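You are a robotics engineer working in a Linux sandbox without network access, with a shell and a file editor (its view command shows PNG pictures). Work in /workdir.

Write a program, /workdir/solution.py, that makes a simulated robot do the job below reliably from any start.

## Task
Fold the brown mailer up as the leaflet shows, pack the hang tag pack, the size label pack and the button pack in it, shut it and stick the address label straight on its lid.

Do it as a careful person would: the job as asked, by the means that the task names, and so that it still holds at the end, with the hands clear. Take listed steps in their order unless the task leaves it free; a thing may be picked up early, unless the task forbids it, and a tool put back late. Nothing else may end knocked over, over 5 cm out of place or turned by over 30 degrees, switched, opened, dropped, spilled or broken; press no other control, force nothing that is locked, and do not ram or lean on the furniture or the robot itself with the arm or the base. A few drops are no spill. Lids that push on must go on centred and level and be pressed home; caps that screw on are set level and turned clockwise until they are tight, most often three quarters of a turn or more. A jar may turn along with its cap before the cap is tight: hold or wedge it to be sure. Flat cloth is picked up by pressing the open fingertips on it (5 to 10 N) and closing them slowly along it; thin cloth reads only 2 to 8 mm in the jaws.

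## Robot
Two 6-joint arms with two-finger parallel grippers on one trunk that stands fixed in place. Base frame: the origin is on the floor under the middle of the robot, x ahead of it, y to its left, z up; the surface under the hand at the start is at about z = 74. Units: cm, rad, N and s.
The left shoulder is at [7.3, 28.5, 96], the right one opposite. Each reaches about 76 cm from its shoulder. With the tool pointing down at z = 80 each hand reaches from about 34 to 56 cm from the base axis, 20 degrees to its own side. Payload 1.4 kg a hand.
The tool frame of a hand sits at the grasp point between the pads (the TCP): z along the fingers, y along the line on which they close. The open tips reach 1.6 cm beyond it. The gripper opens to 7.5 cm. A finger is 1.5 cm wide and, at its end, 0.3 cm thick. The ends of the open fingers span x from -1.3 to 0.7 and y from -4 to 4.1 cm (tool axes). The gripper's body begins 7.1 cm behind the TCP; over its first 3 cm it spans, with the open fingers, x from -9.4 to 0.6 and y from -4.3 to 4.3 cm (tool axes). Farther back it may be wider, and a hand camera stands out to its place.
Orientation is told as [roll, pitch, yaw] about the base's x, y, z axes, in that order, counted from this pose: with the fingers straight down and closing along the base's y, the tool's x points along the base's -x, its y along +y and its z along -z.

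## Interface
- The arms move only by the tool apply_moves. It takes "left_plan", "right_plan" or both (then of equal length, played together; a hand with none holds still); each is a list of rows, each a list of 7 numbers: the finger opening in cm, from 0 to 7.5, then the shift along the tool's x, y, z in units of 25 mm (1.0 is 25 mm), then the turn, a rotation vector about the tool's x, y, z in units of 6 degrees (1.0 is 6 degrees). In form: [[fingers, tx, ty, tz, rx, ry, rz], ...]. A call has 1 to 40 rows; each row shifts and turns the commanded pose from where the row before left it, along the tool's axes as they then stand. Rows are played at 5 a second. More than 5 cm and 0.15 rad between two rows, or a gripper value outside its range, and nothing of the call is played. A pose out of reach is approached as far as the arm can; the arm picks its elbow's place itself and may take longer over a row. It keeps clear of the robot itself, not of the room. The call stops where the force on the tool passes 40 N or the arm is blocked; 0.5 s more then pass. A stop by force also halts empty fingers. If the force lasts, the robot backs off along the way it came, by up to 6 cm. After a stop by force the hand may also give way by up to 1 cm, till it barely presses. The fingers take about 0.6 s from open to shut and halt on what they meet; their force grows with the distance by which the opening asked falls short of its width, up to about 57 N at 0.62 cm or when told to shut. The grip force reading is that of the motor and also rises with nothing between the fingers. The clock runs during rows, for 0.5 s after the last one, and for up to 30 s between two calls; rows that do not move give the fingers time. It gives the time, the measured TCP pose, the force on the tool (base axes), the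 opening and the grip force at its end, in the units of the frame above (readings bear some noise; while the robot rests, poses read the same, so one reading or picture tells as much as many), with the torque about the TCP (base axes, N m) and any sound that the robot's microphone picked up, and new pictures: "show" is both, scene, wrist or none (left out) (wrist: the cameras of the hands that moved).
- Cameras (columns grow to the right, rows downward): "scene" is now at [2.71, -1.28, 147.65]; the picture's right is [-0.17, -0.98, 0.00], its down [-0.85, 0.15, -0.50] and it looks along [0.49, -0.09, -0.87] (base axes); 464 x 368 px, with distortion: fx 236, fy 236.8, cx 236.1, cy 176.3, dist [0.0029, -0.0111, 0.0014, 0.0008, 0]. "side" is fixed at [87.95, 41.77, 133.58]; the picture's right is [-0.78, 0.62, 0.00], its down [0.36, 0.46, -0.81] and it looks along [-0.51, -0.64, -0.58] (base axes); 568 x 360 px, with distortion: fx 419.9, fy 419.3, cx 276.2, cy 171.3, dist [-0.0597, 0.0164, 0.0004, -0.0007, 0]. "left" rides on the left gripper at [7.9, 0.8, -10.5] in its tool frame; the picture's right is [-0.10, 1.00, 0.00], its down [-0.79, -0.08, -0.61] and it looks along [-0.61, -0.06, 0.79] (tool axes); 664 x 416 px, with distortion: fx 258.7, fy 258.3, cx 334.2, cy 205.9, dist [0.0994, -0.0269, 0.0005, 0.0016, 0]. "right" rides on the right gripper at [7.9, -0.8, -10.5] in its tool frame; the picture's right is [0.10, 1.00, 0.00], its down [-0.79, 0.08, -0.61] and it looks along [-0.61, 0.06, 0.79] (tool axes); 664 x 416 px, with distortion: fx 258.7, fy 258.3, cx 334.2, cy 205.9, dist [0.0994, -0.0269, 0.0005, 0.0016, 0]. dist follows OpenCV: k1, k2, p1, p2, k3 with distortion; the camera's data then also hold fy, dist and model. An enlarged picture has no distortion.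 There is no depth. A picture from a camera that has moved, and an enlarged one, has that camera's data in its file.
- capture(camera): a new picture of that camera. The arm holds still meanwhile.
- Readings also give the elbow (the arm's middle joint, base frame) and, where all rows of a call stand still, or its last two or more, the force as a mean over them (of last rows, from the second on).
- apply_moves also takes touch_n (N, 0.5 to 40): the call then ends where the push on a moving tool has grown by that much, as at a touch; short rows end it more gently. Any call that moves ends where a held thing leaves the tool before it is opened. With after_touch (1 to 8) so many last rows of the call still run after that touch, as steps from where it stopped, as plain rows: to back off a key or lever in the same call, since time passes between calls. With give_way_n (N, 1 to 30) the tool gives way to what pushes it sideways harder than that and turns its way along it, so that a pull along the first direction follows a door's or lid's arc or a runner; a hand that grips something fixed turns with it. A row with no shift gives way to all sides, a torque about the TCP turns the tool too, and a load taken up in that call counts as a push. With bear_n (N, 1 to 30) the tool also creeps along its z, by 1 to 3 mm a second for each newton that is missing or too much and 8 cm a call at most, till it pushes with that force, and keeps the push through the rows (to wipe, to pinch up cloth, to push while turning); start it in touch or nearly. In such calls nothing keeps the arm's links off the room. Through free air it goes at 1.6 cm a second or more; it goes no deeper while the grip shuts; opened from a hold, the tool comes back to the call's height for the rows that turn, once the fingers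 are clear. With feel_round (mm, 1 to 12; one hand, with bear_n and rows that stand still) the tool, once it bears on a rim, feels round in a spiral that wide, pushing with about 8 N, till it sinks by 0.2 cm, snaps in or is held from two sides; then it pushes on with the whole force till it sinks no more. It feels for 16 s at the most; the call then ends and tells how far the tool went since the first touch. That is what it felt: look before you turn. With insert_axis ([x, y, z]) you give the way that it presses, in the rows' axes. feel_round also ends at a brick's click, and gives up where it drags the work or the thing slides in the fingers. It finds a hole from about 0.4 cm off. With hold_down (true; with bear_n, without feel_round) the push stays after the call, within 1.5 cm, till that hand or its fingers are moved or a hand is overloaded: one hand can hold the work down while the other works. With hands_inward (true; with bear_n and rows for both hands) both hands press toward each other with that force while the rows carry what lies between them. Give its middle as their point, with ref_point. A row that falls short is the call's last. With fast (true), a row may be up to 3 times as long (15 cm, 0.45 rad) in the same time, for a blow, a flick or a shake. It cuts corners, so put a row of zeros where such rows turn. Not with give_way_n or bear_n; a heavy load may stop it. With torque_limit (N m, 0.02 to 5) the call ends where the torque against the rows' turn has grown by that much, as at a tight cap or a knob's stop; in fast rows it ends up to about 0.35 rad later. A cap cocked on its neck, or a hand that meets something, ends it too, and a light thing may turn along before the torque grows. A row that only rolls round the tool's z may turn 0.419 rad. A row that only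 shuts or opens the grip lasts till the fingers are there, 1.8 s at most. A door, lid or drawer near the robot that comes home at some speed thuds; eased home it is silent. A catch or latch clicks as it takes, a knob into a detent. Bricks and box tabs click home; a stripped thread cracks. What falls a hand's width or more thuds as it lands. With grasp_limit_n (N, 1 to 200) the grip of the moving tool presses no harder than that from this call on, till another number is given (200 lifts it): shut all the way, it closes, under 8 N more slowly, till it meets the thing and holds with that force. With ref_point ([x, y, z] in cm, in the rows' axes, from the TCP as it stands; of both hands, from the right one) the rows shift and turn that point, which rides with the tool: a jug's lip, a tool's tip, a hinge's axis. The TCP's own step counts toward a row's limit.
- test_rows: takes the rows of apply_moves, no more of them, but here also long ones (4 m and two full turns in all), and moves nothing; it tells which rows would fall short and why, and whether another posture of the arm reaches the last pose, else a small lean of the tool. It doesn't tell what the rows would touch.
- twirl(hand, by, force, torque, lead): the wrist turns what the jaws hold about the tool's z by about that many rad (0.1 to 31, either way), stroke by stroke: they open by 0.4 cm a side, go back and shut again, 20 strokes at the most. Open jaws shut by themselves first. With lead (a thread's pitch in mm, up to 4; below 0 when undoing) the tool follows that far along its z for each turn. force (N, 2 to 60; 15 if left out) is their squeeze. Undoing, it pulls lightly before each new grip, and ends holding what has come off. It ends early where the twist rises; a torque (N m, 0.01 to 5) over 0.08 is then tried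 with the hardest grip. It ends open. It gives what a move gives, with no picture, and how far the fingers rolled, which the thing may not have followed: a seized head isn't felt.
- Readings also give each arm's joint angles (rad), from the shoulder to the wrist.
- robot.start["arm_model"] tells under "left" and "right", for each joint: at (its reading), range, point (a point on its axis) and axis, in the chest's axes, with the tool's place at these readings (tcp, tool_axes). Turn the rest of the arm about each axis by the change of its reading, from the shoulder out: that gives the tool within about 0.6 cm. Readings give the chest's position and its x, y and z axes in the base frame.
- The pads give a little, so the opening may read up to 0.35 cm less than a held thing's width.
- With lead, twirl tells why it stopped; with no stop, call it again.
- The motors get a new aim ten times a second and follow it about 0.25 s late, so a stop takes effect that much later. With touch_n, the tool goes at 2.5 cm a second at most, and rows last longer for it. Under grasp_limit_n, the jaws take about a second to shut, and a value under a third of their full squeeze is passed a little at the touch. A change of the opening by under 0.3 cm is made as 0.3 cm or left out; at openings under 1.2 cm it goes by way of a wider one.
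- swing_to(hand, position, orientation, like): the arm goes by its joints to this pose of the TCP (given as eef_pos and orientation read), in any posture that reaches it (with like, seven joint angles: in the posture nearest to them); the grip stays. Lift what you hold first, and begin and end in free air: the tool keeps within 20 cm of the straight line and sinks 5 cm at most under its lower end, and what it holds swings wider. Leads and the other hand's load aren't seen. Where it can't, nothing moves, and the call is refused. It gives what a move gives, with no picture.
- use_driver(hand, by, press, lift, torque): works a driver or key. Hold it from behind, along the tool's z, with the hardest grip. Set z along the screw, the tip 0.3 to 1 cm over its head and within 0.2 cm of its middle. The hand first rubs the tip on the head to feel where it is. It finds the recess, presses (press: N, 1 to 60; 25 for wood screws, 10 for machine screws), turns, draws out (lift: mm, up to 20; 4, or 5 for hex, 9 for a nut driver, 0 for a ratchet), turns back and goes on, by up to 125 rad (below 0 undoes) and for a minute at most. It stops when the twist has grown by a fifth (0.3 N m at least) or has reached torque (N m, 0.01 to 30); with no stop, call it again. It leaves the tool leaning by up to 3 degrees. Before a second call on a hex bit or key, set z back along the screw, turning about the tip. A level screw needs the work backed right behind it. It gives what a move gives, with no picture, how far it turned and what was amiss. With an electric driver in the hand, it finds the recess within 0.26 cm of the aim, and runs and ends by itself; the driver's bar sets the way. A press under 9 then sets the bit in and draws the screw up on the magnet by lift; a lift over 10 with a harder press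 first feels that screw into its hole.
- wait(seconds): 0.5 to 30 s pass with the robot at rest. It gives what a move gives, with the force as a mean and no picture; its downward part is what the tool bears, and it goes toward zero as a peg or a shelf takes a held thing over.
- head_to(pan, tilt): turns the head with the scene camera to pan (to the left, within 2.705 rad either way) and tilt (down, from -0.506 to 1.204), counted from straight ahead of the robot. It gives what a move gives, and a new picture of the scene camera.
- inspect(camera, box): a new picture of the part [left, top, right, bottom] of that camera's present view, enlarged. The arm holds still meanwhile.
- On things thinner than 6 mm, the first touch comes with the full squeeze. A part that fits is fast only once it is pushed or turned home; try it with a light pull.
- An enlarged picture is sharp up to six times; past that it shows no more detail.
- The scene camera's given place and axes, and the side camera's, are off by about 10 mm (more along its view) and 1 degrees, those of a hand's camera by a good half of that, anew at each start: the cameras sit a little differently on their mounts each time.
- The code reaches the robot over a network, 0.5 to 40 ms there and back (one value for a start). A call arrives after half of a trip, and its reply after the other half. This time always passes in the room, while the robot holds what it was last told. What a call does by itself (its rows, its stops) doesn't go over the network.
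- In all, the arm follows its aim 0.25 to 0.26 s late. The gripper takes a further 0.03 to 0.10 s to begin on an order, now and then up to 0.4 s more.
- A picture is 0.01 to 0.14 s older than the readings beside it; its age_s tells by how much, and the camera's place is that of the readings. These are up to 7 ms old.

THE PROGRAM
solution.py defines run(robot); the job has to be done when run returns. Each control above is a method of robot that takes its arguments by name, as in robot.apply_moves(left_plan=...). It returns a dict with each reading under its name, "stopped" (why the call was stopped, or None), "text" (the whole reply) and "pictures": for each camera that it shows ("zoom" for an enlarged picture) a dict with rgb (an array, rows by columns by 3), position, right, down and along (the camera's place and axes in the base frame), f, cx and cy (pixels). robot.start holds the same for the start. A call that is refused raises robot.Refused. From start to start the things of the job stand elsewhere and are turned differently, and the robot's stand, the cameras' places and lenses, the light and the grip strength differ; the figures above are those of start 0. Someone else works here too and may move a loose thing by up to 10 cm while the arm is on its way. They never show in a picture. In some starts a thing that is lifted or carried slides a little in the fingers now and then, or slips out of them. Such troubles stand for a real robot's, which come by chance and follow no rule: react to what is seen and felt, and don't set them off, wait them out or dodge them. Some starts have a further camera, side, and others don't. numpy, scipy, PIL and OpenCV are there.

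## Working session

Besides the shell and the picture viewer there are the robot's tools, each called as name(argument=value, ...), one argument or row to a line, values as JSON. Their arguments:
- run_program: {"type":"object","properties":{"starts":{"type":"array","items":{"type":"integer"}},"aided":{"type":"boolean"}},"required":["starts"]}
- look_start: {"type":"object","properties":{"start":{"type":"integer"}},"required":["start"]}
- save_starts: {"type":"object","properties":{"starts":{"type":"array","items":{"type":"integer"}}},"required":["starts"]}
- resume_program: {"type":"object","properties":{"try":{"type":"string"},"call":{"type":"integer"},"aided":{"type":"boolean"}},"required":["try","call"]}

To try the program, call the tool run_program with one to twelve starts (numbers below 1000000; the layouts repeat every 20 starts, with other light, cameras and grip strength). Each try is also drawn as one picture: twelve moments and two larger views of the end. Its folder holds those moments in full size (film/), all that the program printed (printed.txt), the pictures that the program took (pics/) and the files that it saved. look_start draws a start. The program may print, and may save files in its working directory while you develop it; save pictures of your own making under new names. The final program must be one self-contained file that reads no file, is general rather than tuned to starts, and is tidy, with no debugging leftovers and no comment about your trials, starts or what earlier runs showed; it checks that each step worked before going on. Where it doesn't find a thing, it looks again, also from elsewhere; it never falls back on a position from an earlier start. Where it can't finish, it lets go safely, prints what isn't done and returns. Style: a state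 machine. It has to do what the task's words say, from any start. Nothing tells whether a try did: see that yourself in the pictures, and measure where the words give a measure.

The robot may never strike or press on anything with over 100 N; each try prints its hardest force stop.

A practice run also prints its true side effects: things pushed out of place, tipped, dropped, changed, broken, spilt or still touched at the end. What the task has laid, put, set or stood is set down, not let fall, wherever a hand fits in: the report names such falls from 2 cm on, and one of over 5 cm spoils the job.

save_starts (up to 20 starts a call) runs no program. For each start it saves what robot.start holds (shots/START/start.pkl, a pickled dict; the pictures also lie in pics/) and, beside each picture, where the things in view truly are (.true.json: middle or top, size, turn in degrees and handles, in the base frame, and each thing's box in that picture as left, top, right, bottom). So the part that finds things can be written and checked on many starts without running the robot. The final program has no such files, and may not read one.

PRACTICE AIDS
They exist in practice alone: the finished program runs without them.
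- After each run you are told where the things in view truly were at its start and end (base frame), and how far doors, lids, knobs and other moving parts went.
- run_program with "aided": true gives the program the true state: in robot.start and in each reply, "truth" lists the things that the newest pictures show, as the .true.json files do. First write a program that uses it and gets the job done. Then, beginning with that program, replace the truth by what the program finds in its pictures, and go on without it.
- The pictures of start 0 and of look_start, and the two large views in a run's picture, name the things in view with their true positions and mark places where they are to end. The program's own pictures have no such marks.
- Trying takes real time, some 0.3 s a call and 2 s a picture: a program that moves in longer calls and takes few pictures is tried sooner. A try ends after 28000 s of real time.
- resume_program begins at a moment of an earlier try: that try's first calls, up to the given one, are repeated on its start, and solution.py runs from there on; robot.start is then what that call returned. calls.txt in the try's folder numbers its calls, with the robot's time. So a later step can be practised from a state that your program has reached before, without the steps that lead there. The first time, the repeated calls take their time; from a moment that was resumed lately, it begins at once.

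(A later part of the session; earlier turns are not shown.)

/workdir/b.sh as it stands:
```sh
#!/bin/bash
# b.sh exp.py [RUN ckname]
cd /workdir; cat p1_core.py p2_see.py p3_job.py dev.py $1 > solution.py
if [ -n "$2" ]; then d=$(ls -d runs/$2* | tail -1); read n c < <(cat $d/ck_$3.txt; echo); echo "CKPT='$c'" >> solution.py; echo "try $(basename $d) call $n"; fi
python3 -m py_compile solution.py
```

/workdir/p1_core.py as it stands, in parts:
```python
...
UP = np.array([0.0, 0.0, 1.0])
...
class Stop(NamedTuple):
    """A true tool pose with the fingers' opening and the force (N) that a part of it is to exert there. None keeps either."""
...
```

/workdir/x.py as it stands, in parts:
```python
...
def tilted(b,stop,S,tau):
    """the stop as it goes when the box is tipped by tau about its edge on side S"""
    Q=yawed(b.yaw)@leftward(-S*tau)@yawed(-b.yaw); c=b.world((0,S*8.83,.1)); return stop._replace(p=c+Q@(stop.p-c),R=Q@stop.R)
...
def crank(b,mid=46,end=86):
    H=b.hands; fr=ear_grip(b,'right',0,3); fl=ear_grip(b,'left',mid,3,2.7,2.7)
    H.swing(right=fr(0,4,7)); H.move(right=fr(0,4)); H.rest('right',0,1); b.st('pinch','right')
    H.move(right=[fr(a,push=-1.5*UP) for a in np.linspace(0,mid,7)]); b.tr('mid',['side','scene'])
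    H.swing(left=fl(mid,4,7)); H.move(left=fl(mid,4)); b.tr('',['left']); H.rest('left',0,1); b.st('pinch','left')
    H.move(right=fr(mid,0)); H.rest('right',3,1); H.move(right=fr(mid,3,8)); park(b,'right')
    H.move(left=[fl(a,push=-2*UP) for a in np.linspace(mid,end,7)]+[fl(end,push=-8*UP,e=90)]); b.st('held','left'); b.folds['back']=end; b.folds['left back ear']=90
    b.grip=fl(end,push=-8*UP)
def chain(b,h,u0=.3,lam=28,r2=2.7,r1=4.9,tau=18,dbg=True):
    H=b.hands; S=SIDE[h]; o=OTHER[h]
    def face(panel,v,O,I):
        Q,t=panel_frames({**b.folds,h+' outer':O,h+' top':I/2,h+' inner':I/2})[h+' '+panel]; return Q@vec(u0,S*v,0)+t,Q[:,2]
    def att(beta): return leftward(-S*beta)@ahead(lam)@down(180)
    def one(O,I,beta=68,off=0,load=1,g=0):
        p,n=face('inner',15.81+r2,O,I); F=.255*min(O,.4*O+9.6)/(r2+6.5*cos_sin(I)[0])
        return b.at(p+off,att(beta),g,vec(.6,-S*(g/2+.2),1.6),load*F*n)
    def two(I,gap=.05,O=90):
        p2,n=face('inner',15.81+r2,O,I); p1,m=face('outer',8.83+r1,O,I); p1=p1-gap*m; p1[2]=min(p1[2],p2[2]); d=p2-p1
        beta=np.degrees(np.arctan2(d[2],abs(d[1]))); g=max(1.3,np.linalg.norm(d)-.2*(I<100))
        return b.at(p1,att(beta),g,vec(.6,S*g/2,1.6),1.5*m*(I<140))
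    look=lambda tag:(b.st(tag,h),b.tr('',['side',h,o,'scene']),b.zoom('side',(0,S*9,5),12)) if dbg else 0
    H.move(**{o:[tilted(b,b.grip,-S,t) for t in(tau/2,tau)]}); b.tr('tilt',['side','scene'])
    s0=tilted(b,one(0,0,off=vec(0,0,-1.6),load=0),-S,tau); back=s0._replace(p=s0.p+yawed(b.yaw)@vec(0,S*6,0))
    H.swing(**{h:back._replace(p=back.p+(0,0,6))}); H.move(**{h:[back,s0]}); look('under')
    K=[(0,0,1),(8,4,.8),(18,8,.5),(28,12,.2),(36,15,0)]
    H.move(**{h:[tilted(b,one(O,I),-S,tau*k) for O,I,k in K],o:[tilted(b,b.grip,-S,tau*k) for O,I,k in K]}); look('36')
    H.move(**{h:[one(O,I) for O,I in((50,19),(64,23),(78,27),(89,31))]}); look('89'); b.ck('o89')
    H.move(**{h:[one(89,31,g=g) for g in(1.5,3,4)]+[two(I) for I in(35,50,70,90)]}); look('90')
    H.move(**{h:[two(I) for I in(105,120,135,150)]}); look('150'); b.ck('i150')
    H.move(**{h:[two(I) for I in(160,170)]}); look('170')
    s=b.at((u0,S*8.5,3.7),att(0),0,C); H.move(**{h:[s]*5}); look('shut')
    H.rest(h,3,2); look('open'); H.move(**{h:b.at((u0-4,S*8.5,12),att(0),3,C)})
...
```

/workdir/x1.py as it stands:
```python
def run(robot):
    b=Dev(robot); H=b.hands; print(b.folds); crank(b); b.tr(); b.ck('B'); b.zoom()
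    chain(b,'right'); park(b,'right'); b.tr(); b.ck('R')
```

```bash
cd /workdir && cat p1_core.py
```

```text
"""Fold a roll-end mailer, put three packs in it, shut it and stick the address label on its lid.

Lengths are in cm and angles in degrees, except for joint angles and rotation vectors (rad).
The mailer's own frame has its origin on the table under the middle of the base, u towards the
back wall, v to the left and z up.
"""
from typing import NamedTuple

import cv2
import numpy as np
from scipy.spatial.transform import Rotation

TABLE = 74.0
SIDE = {"left": 1, "right": -1}
OTHER = {"left": "right", "right": "left"}
TIP = np.array([0.0, 0.0, 1.6])          # middle of the fingers' ends, in the tool frame
UP = np.array([0.0, 0.0, 1.0])
FREE = np.zeros(3)


class Trouble(Exception):
    """A step did not work."""


# ---------------------------------------------------------------- geometry

def vec(*x):
    return np.array(x, float)


def unit(v):
    return np.asarray(v, float) / np.linalg.norm(v)


def rot(w):
    return cv2.Rodrigues(np.asarray(w, float))[0]


def rotvec(R):
    return Rotation.from_matrix(R).as_rotvec()


def cos_sin(deg):
    return np.cos(np.radians(deg)), np.sin(np.radians(deg))


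def wrap(deg, period=360.0):
    return (deg + period / 2) % period - period / 2


def yawed(deg):
    return rot(vec(0, 0, np.radians(deg)))


def ahead(deg):
    """Leans a downward tool so that its tip leads towards +x."""
    return rot(vec(0, -np.radians(deg), 0))


def leftward(deg):
    """Leans a downward tool so that its tip leads towards +y."""
    return rot(vec(np.radians(deg), 0, 0))


def down(camera):
    """The tool pointing down, with its camera side facing this compass direction."""
    return yawed(camera) @ np.diag([1.0, -1.0, -1.0])


def slopes(f, x, step):
    """A function's value and its derivatives, by central differences."""
    return f(x), np.stack([(f(x + d) - f(x - d)) / (2 * d.sum()) for d in np.diag(step)], 1)


def robust_fit(linearised, start, spread, scales, noise=0.4):
    """Gauss-Newton with a shrinking outlier scale and a Gaussian prior round the start."""
    x = np.array(start, float)
    prior = np.diag(1 / np.asarray(spread, float) ** 2)
    for scale in scales:
        e, J = linearised(x)
        w = 1 / (1 + (e / scale) ** 2) ** 2 / max(noise, 2 * scale) ** 2
        x -= np.linalg.solve(J.T @ (J * w[:, None]) + prior, J.T @ (w * e) + prior @ (x - start))
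    return x


def through_pose(residual, pose_of, x):
    """Linearises a residual that depends on x only by way of a camera pose."""
    p, R = pose_of(x)
    e, by_pose = slopes(lambda d: residual(p + d[:3], rot(d[3:]) @ R), np.zeros(6), [0.06] * 3 + [0.002] * 3)
    moved = [pose_of(x + d) for d in np.eye(len(x)) * 1e-4]
    return e, by_pose @ np.array([np.r_[p1 - p, (R1 @ R.T)[[2, 0, 1], [1, 2, 0]]] for p1, R1 in moved]).T / 1e-4


# ---------------------------------------------------------------- arms

class Arm:
    """One arm's kinematics, with the errors between its motors' readings and its true pose.

    errors: six joint offsets, sag of elbow and wrist, scale of two wrist joints, a shift and a tilt
    of the whole arm, and the shift and turn of the hand camera on its mount.
    """
    JOINTS = [0, 1, 3, 4, 5, 6]
    STIFFNESS = vec(7000, 7500, 7500, 1400, 1100, 1100)      # N cm / rad
    SPREAD = np.r_[np.radians([1.5, 1.0, 1.0, 3.5, 3.5, 3.5, 0.12, 0.25, 0.5, 0.4]), [3.0] * 3, np.radians([1.0] * 2),
                   [0.5] * 3, np.radians([1.2] * 3)]
    USUAL = np.r_[np.radians([0, 0, 0, 0, 0, 0, 0.45, -0.25]), np.zeros(13)]

    def __init__(self, model, chest):
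        self.zero = vec(*model["at"])[self.JOINTS]
        self.limits = np.array(model["range"], float)[self.JOINTS]
        self.points = np.array(model["point"], float)[self.JOINTS] + chest
        self.axes = np.array([unit(model["axis"][j]) for j in self.JOINTS])
        self.tcp = vec(*model["tcp"]) + chest
        self.tool = Rotation.from_matrix(np.array(model["tool_axes"]).T).as_matrix()
        self.errors = np.zeros(len(self.SPREAD))

    def chain(self, q):
        """Tool place and axes, and each joint's point and axis, for an arm without errors."""
        R, t, points, axes = np.eye(3), np.zeros(3), [], []
        for point, axis, angle in zip(self.points, self.axes, q - self.zero):
            points.append(R @ point + t)
            axes.append(R @ axis)
            R = R @ rot(axis * angle)
            t = points[-1] - R @ point
        return R @ self.tcp + t, R @ self.tool, np.array(points), np.array(axes)

    def bend(self, q, errors):
        """What the true joint angles have over the motors' ones."""
        p, R, points, axes = self.chain(q)
        masses = np.array([(points[2] + points[3]) / 2, points[3], points[4], p + R @ vec(-4, 0, -11)])
        load = [np.cross(masses[j - 2:] - points[j], -UP) @ axes[j] @ vec(0.1, 0.04, 0.04, 0.08)[j - 2:] for j in (2, 3)]
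        wrist = errors[7] * load[1] + errors[8] * (q[3] - 0.6)
        return errors[:6] + vec(0, 0, errors[6] * load[0], wrist, errors[9] * (q[4] - 1.57), 0)

    def true_chain(self, q, errors):
        p, R, points, axes = self.chain(q + self.bend(q, errors) if errors.any() else q)
        tilt = rot(np.r_[errors[13:15], 0])
        shift = errors[10:13] + self.points[0] - tilt @ self.points[0]
        return tilt @ p + shift, tilt @ R, points @ tilt.T + shift, axes @ tilt.T

    def true_pose(self, q, errors=None):
        return self.true_chain(q, self.errors if errors is None else errors)[:2]

    def give_per_newton(self, q, part=TIP):
        """How far each joint's aim has to lead for a force at a part of the tool."""
        p, R, points, axes = self.chain(q)
        return np.cross(axes, p + R @ part - points) / self.STIFFNESS[:, None]

    def solve(self, p, R, seed, errors=None):
        """Motor angles that put the true tool at a pose, and by how far they miss it (cm)."""
        best = None
        for q in (seed, vec(*seed[:3], 0.5, 1.57, 1.2), vec(*seed[:3], 0.5, 1.57, -1.2)):
            for _ in range(40):
                here, turned, points, axes = self.true_chain(q, self.errors if errors is None else errors)
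                miss = np.r_[p - here, 20 * rotvec(R @ turned.T)]
                if np.linalg.norm(miss) < 0.005:
                    return q, 0.0
                J = np.r_[np.cross(axes, here - points).T, 20 * axes.T]
                dq = np.linalg.solve(J.T @ J + np.eye(6), J.T @ miss)
                q = np.clip(q + dq / max(1, np.abs(dq).max() / 0.4), *self.limits.T)
            if best is None or np.linalg.norm(miss) < best[1] - 0.1:
                best = q, np.linalg.norm(miss)
        return best


class Stop(NamedTuple):
    """A true tool pose with the fingers' opening and the force (N) that a part of it is to exert there. None keeps either."""
    p: np.ndarray
    R: np.ndarray
    g: float = None
    push: np.ndarray = FREE
    part: np.ndarray = TIP


class Hands:
    """Moves both tools through stops. The joints are springs: aim = where a hand should be + give, which makes its push."""

    def __init__(self, robot):
        self.robot, self.last = robot, robot.start
        self.arm = {h: Arm(robot.start["arm_model"][h], vec(*robot.start["chest position"])) for h in SIDE}
        self.opening = {h: min(7.5, self.last[h + "_grip_width"]) for h in SIDE}
        self.want, self.give, self.sent = {}, {}, {}
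        for h in SIDE:
            self.resync(h)

    def resync(self, h):
        self.want[h], self.give[h], self.sent[h] = self.joints(h), np.zeros(6), self.reading(h)

    def settle(self, h):
        """Counts on from where the hand has got to, under the strain that it now has."""
        q = self.joints(h)
        self.want[h], self.give[h] = q, self.want[h] + self.give[h] - q

    def joints(self, h):
        """The motors' angles, taken from the pose reading, which has less noise than theirs."""
        arm, read = self.arm[h], vec(*self.last[h + "_joint angles"])[Arm.JOINTS]
        q, miss = arm.solve(*self.reading(h), read, 0 * arm.errors)
        return q if miss < 0.05 else read

    def reading(self, h):
        turn = Rotation.from_euler("xyz", self.last[h + "_orientation"]).as_matrix()
        return vec(*self.last[h + "_eef_pos"]), turn @ down(180)

    def pose(self, h):
        return self.arm[h].true_pose(self.joints(h))

    def goal(self, h):
        return self.arm[h].true_pose(self.want[h])

    def width(self, h):
        return self.last[h + "_grip_width"]

    def force(self, h):
        """The force that the tip exerts, by how far the joints give."""
        q = self.joints(h)
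        return np.linalg.lstsq(self.arm[h].give_per_newton(q), self.want[h] + self.give[h] - q, rcond=None)[0]

    def reaches(self, h, p, R, margin=0.05):
        q, miss = self.arm[h].solve(p, R, self.want[h])
        return miss < 0.05 and np.abs(self.arm[h].limits - q[:, None]).min() > margin

    def solve(self, h, p, R, seed):
        q, miss = self.arm[h].solve(p, R, seed)
        if miss > 1.0:
            raise Trouble(f"the {h} hand does not reach {np.round(p, 1)}")
        return q

    def move(self, step=2.0, turn=7.0, show="none", options=None, **ways):
        """Straight lines from stop to stop; both hands' lists are played side by side."""
        ways = {h: way if isinstance(way, list) else [way] for h, way in ways.items()}
        tracks = {h: [(self.want[h], self.give[h], self.opening[h])] for h in ways}
        for stops in zip(*ways.values()):
            legs, count = {}, 1
            for h, (p, R, g, push, part) in zip(ways, stops):
                q, give, opening = tracks[h][-1]
                p0, R0 = self.arm[h].true_pose(q)
                more = 0 * give if push is None else self.arm[h].give_per_newton(self.arm[h].solve(p, R, q)[0], part) @ push - give
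                legs[h] = p0, R0, p - p0, rotvec(R0.T @ R), give, more, opening if g is None else g
                need = max(np.linalg.norm(p - p0) / step, np.degrees(np.linalg.norm(legs[h][3])) / turn, abs(more).max() / 0.03)
                count = max(count, int(np.ceil(need - 0.05)))
            for h, (p0, R0, shift, swing, give, more, g) in legs.items():
                for k in np.arange(1, count + 1) / count:
                    tracks[h].append((self.solve(h, p0 + k * shift, R0 @ rot(k * swing), tracks[h][-1][0]), give + k * more, g))
        return self.play(tracks, show, options)

    def swing(self, **stops):
        """Goes through free air by the joints, which suits large turns of the wrist."""
        tracks = {}
        for h, (p, R, g, *_) in stops.items():
            g = self.opening[h] if g is None else g
            tracks[h] = [(self.want[h], self.give[h], g), (self.solve(h, p, R, self.want[h]), np.zeros(6), g)]
        self.play(tracks)
        for h in stops:
            self.anchor(h)
        return self.last

    def anchor(self, h):
        """Tells the robot a free hand's aim in absolute terms, since it shifts the aim of a hand that was held back."""
        p, R = self.arm[h].chain(self.want[h])[:2]
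        try:
            self.last = self.robot.swing_to(hand=h, position=p.tolist(), like=np.insert(self.want[h], 2, 0).tolist(),
                                            orientation=Rotation.from_matrix(R @ down(180).T).as_euler("xyz").tolist())
        except self.robot.Refused:
            print("   no anchor", h)
            return
        self.sent[h] = p, R
        if self.last["stopped"]:
            self.resync(h)

    def play(self, tracks, show="none", options=None):
        """Turns lists of (motor angles, give, opening) into rows and has them played."""
        rows = {h: [] for h in tracks}
        for i in range(1, len(next(iter(tracks.values())))):
            count = 1
            while True:
                legs = {h: self.leg(h, track[i - 1], track[i], count) for h, track in tracks.items()}
                if all(np.linalg.norm(row[1:4]) < 1.7 and np.linalg.norm(row[4:]) < 1.4 for leg, _ in legs.values() for row in leg):
                    break
                count += 1
            for h, (leg, end) in legs.items():
                rows[h] += leg
                self.sent[h], (self.want[h], self.give[h], self.opening[h]) = end, tracks[h][i]
        count = len(next(iter(rows.values())))
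        for i in range(0, count, 40):
            plans = {h + "_plan": rows[h][i:i + 40] for h in rows}
            self.last = self.robot.apply_moves(show=show if i + 40 >= count else "none", **plans, **(options or {}))
            if self.last["stopped"]:
                for h in SIDE:
                    self.resync(h)
                break
        return self.last

    def leg(self, h, start, end, count):
        rows, (p0, R0) = [], self.sent[h]
        q0, q1 = start[0] + start[1], end[0] + end[1]
        for k in np.arange(1, count + 1) / count:
            p, R = self.arm[h].chain(q0 + k * (q1 - q0))[:2]
            rows.append(np.r_[end[2], R0.T @ (p - p0) / 2.5, np.degrees(rotvec(R0.T @ R)) / 6].tolist())
            p0, R0 = p, R
        return rows, (p0, R0)

    def rest(self, h, g=None, rows=2, show="none", options=None):
        """Stands still, to work the fingers or to let the arm settle."""
        return self.play({h: [(self.want[h], self.give[h], self.opening[h] if g is None else g)] * (rows + 1)}, show, options)
```

resume_program(
  try="061_start9",
  call=359,
  aided=true,
)

```text
start 9: the program crashed; ended at 523 s after 20 calls; force stops 0; side effects: parcel left back ear is still touched; picture: runs/062_start9/film.png
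truly, at the start (base frame, cm): brown mailer middle [39.2, 0.7, 74.1], turned -84.0 degrees; hang tag pack middle [48.7, -31.8, 74.8], turned 155.0 degrees; brown mailer inside top [39.6, 0.7, 74.3], turned -84.0 degrees; size label pack middle [55.3, -17.5, 74.8], turned -117.0 degrees; button pack middle [30.2, -20.9, 74.8], turned -93.0 degrees; address label middle [50.1, 25.4, 81.5], turned -56.0 degrees; brown mailer left front ear middle [29.4, 10.7, 74.1], turned to -0.0 degrees (shut 90.0, open 0.0); brown mailer left outer wall middle [37.9, 12.6, 74.1], turned to -0.0 degrees (shut 90.0, open 0.0); brown mailer left wall top middle [37.5, 16.1, 74.1], turned to 0.0 degrees (shut 90.0, open 0.0); brown mailer right inner wall middle [41.2, -18.1, 74.1], turned to 0.0 degrees (shut 90.0, open 0.0); brown mailer front wall middle [30.4, -0.2, 74.1], turned to 0.0 degrees (shut 90.0, open 0.0); brown mailer left inner wall middle [37.1, 19.5, 74.1], turned to 0.0 degrees (shut 90.0, open 0.0); brown mailer right front ear middle [31.7, -11.2, 74.1], turned to -0.0 degrees (shut 90.0, open 0.0); brown mailer right wall top middle [40.8, -14.7, 74.1], turned to 0.0 degrees (shut 90.0, open 0.0); brown mailer right outer wall middle [40.4, -11.2, 74.1], turned to -0.0 degrees (shut 90.0, open 0.0); brown mailer left back ear middle [46.6, 12.5, 74.1], turned to 0.0 degrees (shut 90.0, open 0.0)
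truly, at the end (base frame, cm): brown mailer middle [39.1, -4.4, 74.1], turned -87.0 degrees; hang tag pack middle [48.7, -31.8, 74.8], turned 155.0 degrees; brown mailer inside top [39.5, -4.4, 74.3], turned -87.0 degrees; size label pack middle [55.5, -23.6, 74.8], turned -112.0 degrees; button pack middle [27.8, -24.1, 74.8], turned -94.0 degrees; address label middle [50.1, 25.4, 81.5], turned -56.0 degrees; brown mailer left back ear middle [42.0, 4.3, 77.4], turned to 89.8 degrees (shut 90.0, open 0.0); brown mailer left front ear middle [35.1, 4.1, 77.4], turned to 86.6 degrees (shut 90.0, open 0.0); brown mailer left outer wall middle [38.5, 7.6, 74.2], turned to 0.2 degrees (shut 90.0, open 0.0); brown mailer left wall top middle [38.3, 11.1, 74.2], turned to 0.5 degrees (shut 90.0, open 0.0); brown mailer left lid wing middle [45.2, 6.0, 85.9], turned to 0.2 degrees (shut 90.0, open 0.0); brown mailer back wall middle [45.0, -4.1, 77.3], turned to 85.3 degrees (shut 90.0, open 0.0); brown mailer left inner wall middle [38.1, 14.5, 74.2], turned to -0.1 degrees (shut 90.0, open 0.0); brown mailer front wall middle [33.1, -4.7, 77.2], turned to 83.4 degrees (shut 90.0, open 0.0); brown mailer lid middle [45.7, -4.0, 85.9], turned to 0.0 degrees (shut 90.0, open 0.0); brown mailer right back ear middle [42.9, -12.7, 77.4], turned to 89.0 degrees (shut 90.0, open 0.0)
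truly, parts that move: brown mailer left front ear turns from 90 (shut) to 0 (open) degrees: -0 at the start, -8 to 164.3 on the way, 86.6 at the end; brown mailer left outer wall turns from 90 (shut) to 0 (open) degrees: -0 at the start, -0.1 to 0.2 on the way, 0.2 at the end; brown mailer left wall top turns from 90 (shut) to 0 (open) degrees: 0 at the start, 0 to 0.5 on the way, 0.5 at the end; brown mailer right inner wall turns from 90 (shut) to 0 (open) degrees: 0 at the start, 0 to 0 on the way, -0 at the end; brown mailer front wall turns from 90 (shut) to 0 (open) degrees: 0 at the start, 0 to 84.5 on the way, 83.4 at the end; brown mailer left inner wall turns from 90 (shut) to 0 (open) degrees: 0 at the start, -0.1 to 0 on the way, -0.1 at the end; brown mailer right front ear turns from 90 (shut) to 0 (open) degrees: -0 at the start, -8 to 163.6 on the way, 86.4 at the end; brown mailer right wall top turns from 90 (shut) to 0 (open) degrees: 0 at the start, 0 to 0.6 on the way, 0.6 at the end
{'base': 0.0, 'front': 83.4, 'back': 0.0, 'lid': 0.1, 'tuck': -0.0, 'left front ear': 86.7, 'left back ear': 85.2, 'left outer': 0.0, 'left top': 0.5, 'left inner': -0.1, 'left wing': 0.3, 'right front ear': 86.5, 'right back ear': 89.5, 'right outer': -0.0, 'right top': 0.6, 'right inner': -0.0, 'right wing': 0.2}
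pinch r tip [ 8.61 -8.44  2.99] e [0.04 0.09 0.24] er 0 f [-0.2 -0.1 -0.5] read [-1.  1.  1.] g 0.22
>> mid ([39.0, -4.4, 74.1], 3.0, 0) F=83 B=45 rfe=86 lbe=85 rbe=89
>>  ([39.0, -4.4, 74.1], 3.0, 0) B=45 lfe=87 rfe=86 lbe=85 rbe=89
pinch l tip [5.69 8.7  4.14] e [ 0.08 -0.03  0.18] er 0 f [-0.   0.1 -0.6] read [-1.  0.  1.] g 0.22
held l tip [2.93 8.34 3.01] e [-0.23 -0.16 -0.03] er 1 f [ 0.6  0.3 -8.4] read [-2.  0.  9.] g 0.22
>>  ([39.1, -4.4, 74.1], 3.0, 0) F=83 B=85 lfe=87 lbe=90 rbe=89
Traceback (most recent call last):
  File "solution.py", line 878, in run
    b=Dev(robot); H=b.hands; print(b.folds); crank(b); b.tr(); b.ck('B'); b.zoom()
                                                               ~~~~^^^^^
  File "solution.py", line 683, in ck
    open(f'ck_{name}.txt','w').write(f"{s.robot.n} "+base64.b64encode(zlib.compress(pickle.dumps(d))).decode())
                                                                                    ~~~~~~~~~~~~^^^
_pickle.PicklingError: Can't pickle <class '<run_path>.Stop'>: import of module '<run_path>' failed
```

```bash
cd /workdir && cat p2_see.py && cat p3_job.py && cat mon.py
```

```text
# ---------------------------------------------------------------- the mailer's shape

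def both_sides(half):
    return half + [(u, -v) for u, v in half[::-1]]


def panel_table():
    """name: (parent, point on the crease, crease axis, outline), all on the flat blank."""
    notch = [(-11.85 + 1.05 * s, 1.05 * c) for c, s in map(cos_sin, (90, 60, 30, 0))]
    corner = [(26.0 + 2.45 * s, 4.8 + 2.45 * c) for c, s in map(cos_sin, (0, 22, 45, 68, 90))]
    panels = {
        "base": (None, (0, 0), (0, 1), both_sides([(-5.67, 8.83), (5.67, 8.83)])),
        "front": ("base", (-5.67, 0), (0, 1), both_sides(notch + [(-11.85, 8.5), (-5.67, 8.5)])),
        "back": ("base", (5.67, 0), (0, -1), both_sides([(5.67, 8.5), (11.97, 8.5)])),
        "lid": ("back", (11.97, 0), (0, -1), both_sides([(11.97, 7.66), (22.9, 7.66)])),
        "tuck": ("lid", (22.95, 0), (0, -1), both_sides([(22.95, 7.25)] + corner)),
    }
    ear = [(5.98, 8.5), (5.98, 13.4), (6.3, 13.65), (10.15, 13.65), (11.5, 11.3), (11.75, 8.5)]
    inner = [(5.35, 15.81), (5.1, 21.8), (4.05, 21.8), (3.9, 22.1), (2.1, 22.1), (1.9, 21.8)]
    wing = [(12.15, 7.66), (12.4, 8.6), (12.8, 9.6), (13.5, 10.6), (15.0, 12.0), (16.7, 13.0), (20.3, 13.0), (22.25, 7.66)]
    for side, s in SIDE.items():
        for name, parent, crease, outline in (
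                ("front ear", "front", 8.5, [(-u, v) for u, v in ear]),
                ("back ear", "back", 8.5, ear),
                ("outer", "base", 8.83, [(-5.8, 8.83), (-5.8, 15.1), (5.8, 15.1), (5.8, 8.83)]),
                ("top", side + " outer", 15.14, [(-5.4, 15.14), (-5.4, 15.81), (5.4, 15.81), (5.4, 15.14)]),
                ("inner", side + " top", 15.81, inner + [(-u, v) for u, v in inner[::-1]]),
                ("wing", "lid", 7.66, wing)):
            panels[f"{side} {name}"] = (parent, (0, s * crease), (s, 0), [(u, s * v) for u, v in outline])
    return panels


PANELS = panel_table()
CARD = 0.3
GRID, GRID_ORIGIN = 20, vec(22, 30)      # cells per cm, and the base's middle, in maps of the flat blank


def panel_frames(folds):
    """Each panel's turn and shift from the flat blank to where the creases' angles put it."""
    frames = {"base": (np.eye(3), np.zeros(3))}
    for name, (parent, point, axis, _) in PANELS.items():
        if parent:
            (R, t), pivot = frames[parent], vec(*point, CARD / 2)
            turn = rot(vec(*axis, 0) * np.radians(folds[name]))
            frames[name] = R @ turn, t + R @ (pivot - turn @ pivot)
    return frames


def outline_map():
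    """Signed distance from the flat blank's outline, negative inside."""
    inside = np.zeros((60 * GRID, 60 * GRID), np.uint8)
    for *_, outline in PANELS.values():
        cv2.fillPoly(inside, [np.round((np.array(outline) + GRID_ORIGIN) * GRID).astype(np.int32)], 1)
    inside = cv2.morphologyEx(inside, cv2.MORPH_CLOSE, np.ones((7, 7)))
    signed = cv2.distanceTransform(1 - inside, cv2.DIST_L2, 5) - cv2.distanceTransform(inside, cv2.DIST_L2, 5)
    return cv2.GaussianBlur(signed / GRID, (0, 0), 1)


OUTLINE = outline_map()


# ---------------------------------------------------------------- pictures

CARD_TINT = vec(0.43, 0.19)              # ln(R/B) and ln(R/G), over those of the table


def sample(image, xy):
    flat = xy.reshape(xy.shape[0], -1, 2).astype(np.float32)
    out = cv2.remap(image, flat[..., 0], flat[..., 1], cv2.INTER_LINEAR, borderMode=cv2.BORDER_REPLICATE)
    return out.reshape(xy.shape[:-1] + image.shape[2:])


class View:
    """A picture with its camera's pose, as brightness and tint relative to the table."""

    def __init__(self, picture, white=None):
        self.rgb = picture["rgb"]
        self.size = vec(self.rgb.shape[1], self.rgb.shape[0])
        self.p = vec(*picture["position"])
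        self.R = Rotation.from_matrix(np.array([picture["right"], picture["down"], picture["along"]]).T).as_matrix()
        self.focal = vec(picture["f"], picture.get("fy", picture["f"]))
        self.middle = vec(picture["cx"], picture["cy"])
        self.lens = vec(*picture.get("dist", [0] * 5))
        log = np.log(cv2.GaussianBlur(self.rgb.astype(np.float32), (0, 0), 0.8) + 4)
        self.light = log.mean(-1)
        tint = np.stack([log[..., 0] - log[..., 2], log[..., 0] - log[..., 1]], -1)
        self.white = self.table_tint(tint) if white is None else white
        self.tint = (tint - self.white).astype(np.float32)

    def table_tint(self, tint):
        spots = np.mgrid[30:60:0.5, -40:20:0.5, TABLE:TABLE + 1].reshape(3, -1).T
        pixels = self.pixels(spots[self.shows(spots)])
        light, tint = sample(self.light, pixels), sample(tint, pixels)
        tint = tint[light > np.percentile(light, 60)]
        return np.median(tint[tint[:, 0] < np.percentile(tint[:, 0], 10) + 0.15], 0)

    def pixels(self, points, pose=None):
        p, R = pose or (self.p, self.R)
        d = (points - p) @ R
        depth = np.maximum(d[..., 2], 1e-3)
        x, y = np.clip(d[..., 0] / depth, -1.6, 1.6), np.clip(d[..., 1] / depth, -1.2, 1.2)
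        k1, k2, p1, p2, k3 = self.lens
        r = x * x + y * y
        gain = 1 + r * (k1 + r * (k2 + r * k3))
        bent = [x * gain + 2 * p1 * x * y + p2 * (r + 2 * x * x), y * gain + p1 * (r + 2 * y * y) + 2 * p2 * x * y]
        return np.stack(bent, -1) * self.focal + self.middle

    def shows(self, points, border=2):
        pixels = self.pixels(points)
        return ((pixels > border) & (pixels < self.size - 1 - border)).all(-1) & ((points - self.p) @ self.R[:, 2] > 1)

    def rays(self, pixels):
        """Directions in the camera's own axes."""
        K = np.array([[self.focal[0], 0, self.middle[0]], [0, self.focal[1], self.middle[1]], [0, 0, 1]])
        flat = cv2.undistortPoints(np.asarray(pixels, float).reshape(-1, 1, 2), K, self.lens)[:, 0]
        return np.c_[flat, np.ones(len(flat))]

    def on_level(self, pixels, z):
        d = self.rays(pixels) @ self.R.T
        return self.p + d * ((z - self.p[2]) / np.minimum(d[:, 2], -0.02))[:, None]

    def brown(self):
        off = self.tint - CARD_TINT
        mask = ((off[..., 0] > -0.22) & (off[..., 0] < 0.25) & (abs(off[..., 1] - 0.42 * off[..., 0]) < 0.08)).astype(np.uint8)
        return cv2.morphologyEx(cv2.morphologyEx(mask, cv2.MORPH_OPEN, np.ones((3, 3))), cv2.MORPH_CLOSE, np.ones((3, 3)))

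    def card_rim(self):
        """Rays to where the largest stretches of card end against the table."""
        count, labels, stats, _ = cv2.connectedComponentsWithStats(self.brown())
        if count < 2:
            return np.zeros((0, 3))
        area = stats[1:, cv2.CC_STAT_AREA]
        mask = np.isin(labels, 1 + np.flatnonzero(area > 0.2 * area.max())).astype(np.uint8)
        rim = np.vstack([c[:, 0] for c in cv2.findContours(mask, cv2.RETR_EXTERNAL, cv2.CHAIN_APPROX_NONE)[0]])[::2].astype(float)
        soft = cv2.GaussianBlur(mask.astype(np.float32), (0, 0), 2)
        out = -np.stack([sample(cv2.Sobel(soft, -1, 1, 0), rim), sample(cv2.Sobel(soft, -1, 0, 1), rim)], -1)
        out /= np.linalg.norm(out, axis=1)[:, None] + 1e-9
        beyond = rim + 5 * out
        free = ((rim > 4) & (rim < self.size - 5)).all(1) & (sample(self.tint, beyond)[:, 0] < 0.15)
        free &= sample(self.light, beyond) > sample(self.light, rim - 6 * out) - 0.1
        return self.rays((rim + 0.5 * out)[free]) if free.any() else np.zeros((0, 3))


def rim_miss(rays, p, R, centre, yaw):
    """How far rays from a camera pass the outline of a flat blank (cm, as seen from about 20 cm)."""
    B = yawed(yaw)
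    d, eye = rays @ R.T @ B, (p - centre) @ B
    drop = np.minimum(d[:, 2], -0.05)
    miss = [sample(OUTLINE, ((eye + d * ((z - eye[2]) / drop)[:, None])[:, :2] + GRID_ORIGIN) * GRID) for z in (0, CARD)]
    return np.minimum(*miss) * np.maximum(0.6, 20 * drop / -eye[2]) * np.sqrt(-drop / np.linalg.norm(d, axis=1))


def finger_ends(g):
    """The two fingers' corners that stand out farthest in the hand camera's picture."""
    return np.array([(0.6, s * (g / 2 + 0.19), 1.6) for s in (1, -1)])


def find_finger_ends(views, guesses):
    """Where those corners are, in pictures whose background changes while the fingers stay."""
    red = np.percentile([v.rgb[..., 0] for v in views], 75, axis=0).astype(np.float32)
    found = []
    for x, y in np.round(guesses).astype(int):
        patch = cv2.resize(cv2.GaussianBlur(red[y - 25:y + 30, x - 30:x + 30], (0, 0), 0.5), None, fx=4, fy=4, interpolation=cv2.INTER_CUBIC)
        level = (np.percentile(patch, 4) + np.percentile(patch, 60)) / 2
        _, labels, stats, _ = cv2.connectedComponentsWithStats((patch < level).astype(np.uint8))
        rows, columns = np.nonzero(labels == 1 + stats[1:, cv2.CC_STAT_AREA].argmax())
        found.append((vec(columns[rows <= rows.min() + 6].mean(), rows.min() - 0.5) + 0.5) / 4 - 0.5 + (x - 30, y - 25))
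    return np.array(found)


def mounted(mount, errors):
    """A hand camera's true place and axes in the tool frame."""
    return mount[0] + errors[15:18], rot(errors[18:21]) @ mount[1]


def fit_arm(arm, shots, mount, width, centre, yaw):
    """An arm's errors from its camera's (view, joints) of the flat blank; also the share of rim that fits."""
    first = shots[0][0]
    ends = find_finger_ends([view for view, _ in shots], first.pixels(finger_ends(width), mount))
    rims = [(view.card_rim(), q) for view, q in shots]
    rims = [(rays, q) for rays, q in rims if len(rays) > 30]
    if len(rims) < 4:
        return arm.errors, 0.0

    def camera(q, errors):
        (p, R), (place, axes) = arm.true_pose(q, errors), mounted(mount, errors)
        return p + R @ place, R @ axes

    def linearised(errors):
        parts = [slopes(lambda x: 0.02 * (first.pixels(finger_ends(width), mounted(mount, x)) - ends).ravel(), errors, [1e-4] * 21)] * 600
        for rays, q in rims:
            parts.append(through_pose(lambda p, R: rim_miss(rays, p, R, centre, yaw), lambda x: camera(q, x), errors))
        return np.concatenate([e for e, _ in parts]), np.vstack([J for _, J in parts])

    errors = robust_fit(linearised, Arm.USUAL, Arm.SPREAD, [3, 3, 2, 2, 1, 1, 0.5, 0.5, 0.3, 0.3, 0.2, 0.2, 0.15, 0.15], 0.6)
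    return errors, np.mean([np.mean(abs(rim_miss(rays, *camera(q, errors), centre, yaw)) < 0.2) for rays, q in rims])


def search_blank(view):
    """The flat blank's rough place and turn in a head picture, and the share of it that shows."""
    cell, low = 0.5, vec(-15, -70)
    grid = np.mgrid[0:240, 0:280].transpose(1, 2, 0) * cell + low
    spots = np.dstack([grid, np.full(grid.shape[:2], TABLE)])
    seen = sample(view.brown().astype(np.float32), view.pixels(spots)) * view.shows(spots)
    patch = np.mgrid[-62:63, -62:63].transpose(1, 2, 0) * cell
    best = (-np.inf,)
    for yaw in range(-180, 180, 4):
        signed = sample(OUTLINE, (patch @ yawed(yaw)[:2, :2] + GRID_ORIGIN) * GRID)
        shape = np.where(signed < 0, 1.0, np.where(signed < 2, -1.0, 0.0)).astype(np.float32)
        score = cv2.matchTemplate(seen.astype(np.float32), shape, cv2.TM_CCORR) / (signed < 0).sum()
        at = np.unravel_index(score.argmax(), score.shape)
        best = max(best, (score.max(), yaw, *((vec(*at) + 62) * cell + low)))
    return vec(best[2], best[3], TABLE), float(best[1]), best[0]


def head_pose(view, errors):
    return view.p + view.R @ errors[:3], view.R @ rot(errors[3:])


def fit_blank(view, centre, yaw, with_head):
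    """The flat blank's exact place and turn, a correction of the head camera, and the share of rim that fits."""
    rays = view.card_rim()
    if len(rays) < 30:
        return centre, yaw, np.zeros(6), 0.0

    def camera(x):
        (p, R), B = head_pose(view, x[3:]), yawed(x[2])
        return (p - vec(x[0], x[1], TABLE)) @ B, B.T @ R

    def residual(p, R):
        return rim_miss(rays, p, R, np.zeros(3), 0.0)

    spread = np.r_[5, 5, 10, np.r_[[1.0] * 3, np.radians([1.0] * 3)] * (1 if with_head else 1e-3)]
    x = robust_fit(lambda x: through_pose(residual, camera, x), np.r_[centre[:2], yaw, np.zeros(6)], spread,
                   [2, 1, 1, 0.5, 0.3, 0.2, 0.15, 0.1, 0.1], 0.2)
    return vec(x[0], x[1], TABLE), x[2], x[3:], np.mean(abs(residual(*camera(x))) < 0.2)


# ---------------------------------------------------------------- the job

# Looks at the flat blank that calibrate the left hand: tip u, v, z, lean ahead, lean leftward, camera side.
CALIBRATION_LOOKS = [
    (-4, -2, 14, 15, -45, 240), (0, 4, 16, -20, -45, 240), (-6, -3, 10, 0, 5, 220), (0, 4, 10, 35, 15, 220),
    (0, 9, 12, 5, -45, 150), (-4, 6, 13, 40, -20, 130), (-7, 6, 13, 15, 10, 90), (10, 7, 11, 35, -15, 70),
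    (3, 9, 15, 35, -10, 60), (-1, 9, 13, 0, -30, 50)]


def tool(h, forward, inward, camera):
    """A tool attitude told for the left hand, mirrored for the right one; inward leans the tip towards the other hand."""
    s = SIDE[h]
    return ahead(forward) @ leftward(-s * inward) @ down(s * camera)


def pointing(h, compass, dip, roll):
    """The same for a tool that points to a compass direction and dips below the horizon; at roll 0 its camera is on top."""
    s = SIDE[h]
    return yawed(s * compass) @ ahead(90 - dip) @ down(s * roll)


class Job:
    def __init__(self, robot):
        self.robot = robot
        self.hands = Hands(robot)
        self.white = {}                      # each camera's tint of the table
        self.head_errors = np.zeros(6)
        self.mount = {}
        self.centre, self.yaw = None, 0.0    # the mailer's frame
        self.folds = {name: 0.0 for name in PANELS}

    # ---- frames

    def world(self, point):
        return self.centre + np.asarray(point, float) @ yawed(self.yaw).T

    def local(self, point):
        return (point - self.centre) @ yawed(self.yaw)

    def at(self, point, R, g=None, part=TIP, push=FREE):
        """The stop that puts a part of the tool at a point, all in the mailer's frame."""
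        B = yawed(self.yaw)
        return Stop(self.world(point) - B @ R @ part, B @ R, g, None if push is None else B @ push, part)

    def where(self, h, part=TIP):
        p, R = self.hands.pose(h)
        return self.local(p + R @ part)

    def on(self, panel, point, folds=None):
        """A point of the flat blank as the folds carry it, and the direction in which its panel's inner face looks."""
        R, t = panel_frames({**self.folds, **(folds or {})})[panel]
        return R @ point + t, R[:, 2]

    # ---- looking

    def head_view(self, picture):
        view = View(picture, self.white.get("scene"))
        self.white["scene"] = view.white
        view.p, view.R = head_pose(view, self.head_errors)
        return view

    def overview(self):
        self.hands.last = self.robot.head_to(pan=0.0, tilt=1.05)
        return self.head_view(self.hands.last["pictures"]["scene"])

    def close_up(self, overview, points, border=4):
        pixels = overview.pixels(np.asarray(points))
        low, high = pixels.min(0) - border, pixels.max(0) + border
        half = max((high - low) / overview.size).clip(1 / 6, 1) * overview.size / 2
        middle = np.clip((low + high) / 2, half, overview.size - half)
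        box = [int(x) for x in np.r_[middle - half, middle + half]]
        return self.head_view(self.robot.inspect(camera="scene", box=box)["pictures"]["zoom"])

    def park(self, *hs):
        """Takes hands up and out of the head camera's view of the mailer."""
        hs = hs or SIDE
        low = {h: self.hands.goal(h) for h in hs if self.hands.goal(h)[0][2] < TABLE + 14}
        if low:
            self.hands.move(step=3, **{h: Stop(vec(p[0], p[1], TABLE + 15), R) for h, (p, R) in low.items()})
        self.hands.swing(**{h: Stop(vec(28, 29 * SIDE[h], TABLE + 24), down(180)) for h in hs})

    def find_blank(self, with_head=False):
        overview = self.overview()
        self.centre, self.yaw, share = search_blank(overview)
        if share < 0.5:
            raise Trouble("the flat mailer is not in view")
        corners = [(u, v, 0) for *_, outline in PANELS.values() for u, v in outline]
        view = self.close_up(overview, self.world(corners))
        self.centre, self.yaw, errors, share = fit_blank(view, self.centre, self.yaw, with_head)
        self.head_errors += errors
        return share

    def calibrate_hand(self, h):
        hands, shots = self.hands, []
        for u, v, z, forward, sideways, camera in CALIBRATION_LOOKS:
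            R = tool(h, forward, -sideways, camera)
            hands.swing(**{h: Stop(self.centre + vec(u, v * SIDE[h], z) - R @ TIP, R, 7.5)})
            shots.append((hands.rest(h, show="wrist")["pictures"][h], hands.joints(h)))
        whites = np.array([View(picture).white for picture, _ in shots])
        self.white[h] = np.median(whites, 0)
        shots = [(View(picture, self.white[h]), q) for picture, q in shots]
        p, R = hands.reading(h)
        self.mount[h] = R.T @ (shots[-1][0].p - p), R.T @ shots[-1][0].R
        hands.arm[h].errors, share = fit_arm(hands.arm[h], shots, self.mount[h], hands.width(h), self.centre, self.yaw)
        self.park(h)
        return share

import sys,glob,cv2,numpy as np
# mon.py run pattern cols width [i j k...]
d=sorted(glob.glob(f'/workdir/runs/{sys.argv[1]}*'))[-1]; f=sorted(sum([glob.glob(f'{d}/pics/*{p}*.png') for p in sys.argv[2].split(',')],[]))
cols=int(sys.argv[3]); W=int(sys.argv[4])
if len(sys.argv)>5: f=eval('f['+sys.argv[5]+']') if ':' in sys.argv[5] else [f[int(i)] for i in sys.argv[5:]]
ims=[]
for x in f:
    i=cv2.imread(x); H=int(W*0.66); k=min(W/i.shape[1],H/i.shape[0]); i=cv2.resize(i,None,fx=k,fy=k,interpolation=cv2.INTER_AREA if k<1 else cv2.INTER_CUBIC)
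    i=(255*(i/255.)**0.75).astype(np.uint8)
    o=np.zeros((H,W,3),np.uint8); o[:i.shape[0],:i.shape[1]]=i[:H,:W]; cv2.putText(o,x.split('/')[-1][:-4],(3,14),0,.5,(0,0,255),1); ims.append(o)
ims+=[ims[0]*0]*(-len(ims)%cols)
cv2.imwrite('/workdir/v/m.png',np.vstack([np.hstack(ims[r:r+cols]) for r in range(0,len(ims),cols)])); print(d,len(f))
```

```bash
cd /workdir && python3 - <<'E'
s=open('xl.py').read()
s=s.replace("b.grip=fl(end,push=-8*UP)","b.grip=tuple(fl(end,push=-8*UP))").replace("tilted(b,b.grip,","tilted(b,Stop(*b.grip),")
open('xl.py','w').write(s)
E
cat xl.py x1.py > x.py; ./b.sh x.py 061 fe
```

```text
try 061_start9 call 359
```

resume_program(
  try="061_start9",
  call=359,
  aided=true,
)

```text
start 9: the program ran to its end; ended at 547 s after 88 calls; force stops 0; side effects: parcel left back ear is still touched; picture: runs/063_start9/film.png
truly, at the start (base frame, cm): brown mailer middle [39.2, 0.7, 74.1], turned -84.0 degrees; hang tag pack middle [48.7, -31.8, 74.8], turned 155.0 degrees; brown mailer inside top [39.6, 0.7, 74.3], turned -84.0 degrees; size label pack middle [55.3, -17.5, 74.8], turned -117.0 degrees; button pack middle [30.2, -20.9, 74.8], turned -93.0 degrees; address label middle [50.1, 25.4, 81.5], turned -56.0 degrees; brown mailer left front ear middle [29.4, 10.7, 74.1], turned to -0.0 degrees (shut 90.0, open 0.0); brown mailer left outer wall middle [37.9, 12.6, 74.1], turned to -0.0 degrees (shut 90.0, open 0.0); brown mailer left wall top middle [37.5, 16.1, 74.1], turned to 0.0 degrees (shut 90.0, open 0.0); brown mailer right inner wall middle [41.2, -18.1, 74.1], turned to 0.0 degrees (shut 90.0, open 0.0); brown mailer front wall middle [30.4, -0.2, 74.1], turned to 0.0 degrees (shut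 90.0, open 0.0); brown mailer left inner wall middle [37.1, 19.5, 74.1], turned to 0.0 degrees (shut 90.0, open 0.0); brown mailer right front ear middle [31.7, -11.2, 74.1], turned to -0.0 degrees (shut 90.0, open 0.0); brown mailer right wall top middle [40.8, -14.7, 74.1], turned to 0.0 degrees (shut 90.0, open 0.0); brown mailer right outer wall middle [40.4, -11.2, 74.1], turned to -0.0 degrees (shut 90.0, open 0.0); brown mailer left back ear middle [46.6, 12.5, 74.1], turned to 0.0 degrees (shut 90.0, open 0.0)
truly, at the end (base frame, cm): brown mailer middle [41.3, -5.3, 74.1], turned -75.0 degrees; hang tag pack middle [48.7, -31.8, 74.8], turned 155.0 degrees; brown mailer inside top [41.7, -5.1, 74.3], turned -75.0 degrees; size label pack middle [55.5, -23.6, 74.8], turned -112.0 degrees; button pack middle [27.8, -24.1, 74.8], turned -94.0 degrees; address label middle [50.1, 25.4, 81.5], turned -56.0 degrees; brown mailer left back ear middle [42.2, 4.4, 77.3], turned to 77.8 degrees (shut 90.0, open 0.0); brown mailer left outer wall middle [38.1, 6.3, 74.4], turned to 3.7 degrees (shut 90.0, open 0.0); brown mailer left front ear middle [35.6, 2.1, 77.5], turned to 86.3 degrees (shut 90.0, open 0.0); brown mailer left wall top middle [37.2, 9.7, 74.6], turned to 0.6 degrees (shut 90.0, open 0.0); brown mailer left lid wing middle [45.0, 6.2, 85.9], turned to 0.2 degrees (shut 90.0, open 0.0); brown mailer back wall middle [47.0, -3.7, 77.3], turned to 85.6 degrees (shut 90.0, open 0.0); brown mailer left inner wall middle [36.3, 13.0, 74.9], turned to 0.4 degrees (shut 90.0, open 0.0); brown mailer front wall middle [35.5, -6.9, 77.2], turned to 82.8 degrees (shut 90.0, open 0.0); brown mailer lid middle [47.6, -3.5, 85.9], turned to -0.0 degrees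 (shut 90.0, open 0.0); brown mailer right back ear middle [46.9, -12.6, 77.3], turned to 89.0 degrees (shut 90.0, open 0.0)
truly, parts that move: brown mailer left front ear turns from 90 (shut) to 0 (open) degrees: -0 at the start, -0 to 86.7 on the way, 86.3 at the end; brown mailer left outer wall turns from 90 (shut) to 0 (open) degrees: -0 at the start, -0 to 16.5 on the way, 3.7 at the end; brown mailer left wall top turns from 90 (shut) to 0 (open) degrees: 0 at the start, 0 to 0.6 on the way, 0.6 at the end; brown mailer right inner wall turns from 90 (shut) to 0 (open) degrees: 0 at the start, 0 to 0 on the way, -0 at the end; brown mailer front wall turns from 90 (shut) to 0 (open) degrees: 0 at the start, 0 to 85.1 on the way, 82.8 at the end; brown mailer left inner wall turns from 90 (shut) to 0 (open) degrees: 0 at the start, -0.1 to 0.5 on the way, 0.4 at the end; brown mailer right front ear turns from 90 (shut) to 0 (open) degrees: -0 at the start, -0 to 86.5 on the way, 67.8 at the end; brown mailer right wall top turns from 90 (shut) to 0 (open) degrees: 0 at the start, 0 to 0.6 on the way, 0.6 at the end
t ear': 86.7, 'left back ear': 85.2, 'left outer': 0.0, 'left top': 0.5, 'left inner': -0.1, 'left wing': 0.3, 'right front ear': 86.5, 'right back ear': 89.5, 'right outer': -0.0, 'right top': 0.6, 'right inner': -0.0, 'right wing': 0.2}
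pinch r tip [ 8.53 -8.48  2.99] e [-0.04  0.05  0.24] er 0 f [ 0.3  0.  -0.9] read [-1. -0. -0.] g 0.22
>> mid ([39.1, -4.4, 74.1], 3.0, 0) F=83 B=45 rfe=86 lbe=85 rbe=89
>>  ([39.1, -4.4, 74.1], 3.0, 0) B=45 lfe=87 rfe=86 lbe=85 rbe=89
pinch l tip [5.77 8.65 4.19] e [ 0.16 -0.08  0.23] er 0 f [ 0.1 -0.1 -0.8] read [ 0. -0.  0.] g 0.22
held l tip [2.96 8.4  3.1 ] e [-0.2  -0.1   0.07] er 1 f [ 1.1  0.1 -9. ] read [-1.  0.  9.] g 0.22
>>  ([39.0, -4.4, 74.1], 3.0, 0) F=83 B=85 lfe=87 lbe=90 rbe=89
>> tilt ([39.1, -4.0, 76.6], 3.0, 16) F=83 B=86 lfe=86 lbe=88 rbe=89 lo=16
   STOP 385 stopped in row 5 (right hand): the arm was blocked; the commanded pose is now the measured one
   STOP 387 stopped in row 3 (right hand): the arm was blocked; the commanded pose is now the measured one
under r tip [ -7.71 -28.3   18.4 ] e [ 0. -0.  0.] er 0 f [0. 0. 0.] read [-0.  1.  0.] g 0.0
>>  ([40.8, -4.8, 76.7], 12.0, 16) F=83 B=84 lfe=86 lbe=80 rbe=89 lo=15
36 r tip [  0.83 -16.68   6.48] e [ 0.   -0.11  0.23] er 0 f [ 1.7  2.1 -0. ] read [-1. -1.  0.] g 0.0
>>  ([41.3, -5.2, 74.1], 15.0, 0) B=86 lfe=86 rfe=86 lbe=78 lo=4
89 r tip [ 0.71 -7.89  9.47] e [-0.12  0.    0.03] er 1 f [ 1.3  2.1 -0.7] read [-2. -1.  1.] g 0.0
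>>  ([41.3, -5.2, 74.1], 15.0, 0) F=83 B=86 lfe=86 rfe=86 lbe=78 rbe=89 lo=4
90 r tip [ 0.75 -7.04  6.4 ] e [-0.08  0.53  0.14] er 1 f [-0.5 -0.4  0.7] read [-0.  0. -1.] g 3.74
>>  ([41.3, -5.2, 74.1], 15.0, 0) F=85 B=86 lfe=86 rfe=82 lbe=78 rbe=89 lo=4
150 r tip [ 1.07 -7.89  4.81] e [ 0.24 -0.02  0.15] er 0 f [ 0.2 -0.1 -0.5] read [-0.  1. -0.] g 2.34
>>  ([41.3, -5.2, 74.1], 15.0, 0) F=85 B=86 lfe=86 rfe=82 lbe=78 rbe=89 lo=4
170 r tip [ 0.9  -8.31  4.35] e [ 0.07 -0.02  0.18] er 0 f [ 0.6  0.1 -1.2] read [ 1.  1. -0.] g 1.54
>>  ([41.3, -5.2, 74.1], 15.0, 0) F=85 B=86 lfe=86 rfe=82 lbe=78 rbe=89 lo=4
shut r tip [ 0.96 -8.53  4.21] e [ 0.13 -0.03  0.23] er 1 f [ 0.5  0.2 -1.4] read [ 1. -0. -1.] g 0.0
>>  ([41.3, -5.2, 74.1], 15.0, 0) F=85 B=86 lfe=86 rfe=82 lbe=78 rbe=89 lo=4
open r tip [ 1.01 -8.31  4.16] e [0.18 0.19 0.18] er 1 f [-0.4 -0.5 -0.1] read [1. 1. 1.] g 3.01
>>  ([41.3, -5.3, 74.1], 15.0, 0) F=85 B=86 lfe=86 rfe=66 lbe=78 rbe=89 lo=4
>>  ([41.3, -5.3, 74.1], 15.0, 0) F=83 B=86 lfe=86 lbe=78 rbe=89 lo=4
```

```bash
cd /workdir && python3 mon.py 063 zoom,right,side 4 420 -26: ; sed -n '380,390p' runs/063_start9/calls.txt | cut -c1-300
```

```text
/workdir/runs/063_start9 26
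380 522.6 s capture
381 522.6 s inspect
382 524.0 s apply_moves
383 524.0 s capture
384 524.0 s capture
385 525.4 s apply_moves
386 526.1 s swing_to
387 527.2 s apply_moves
388 527.2 s capture
389 527.2 s capture
390 527.3 s capture
```

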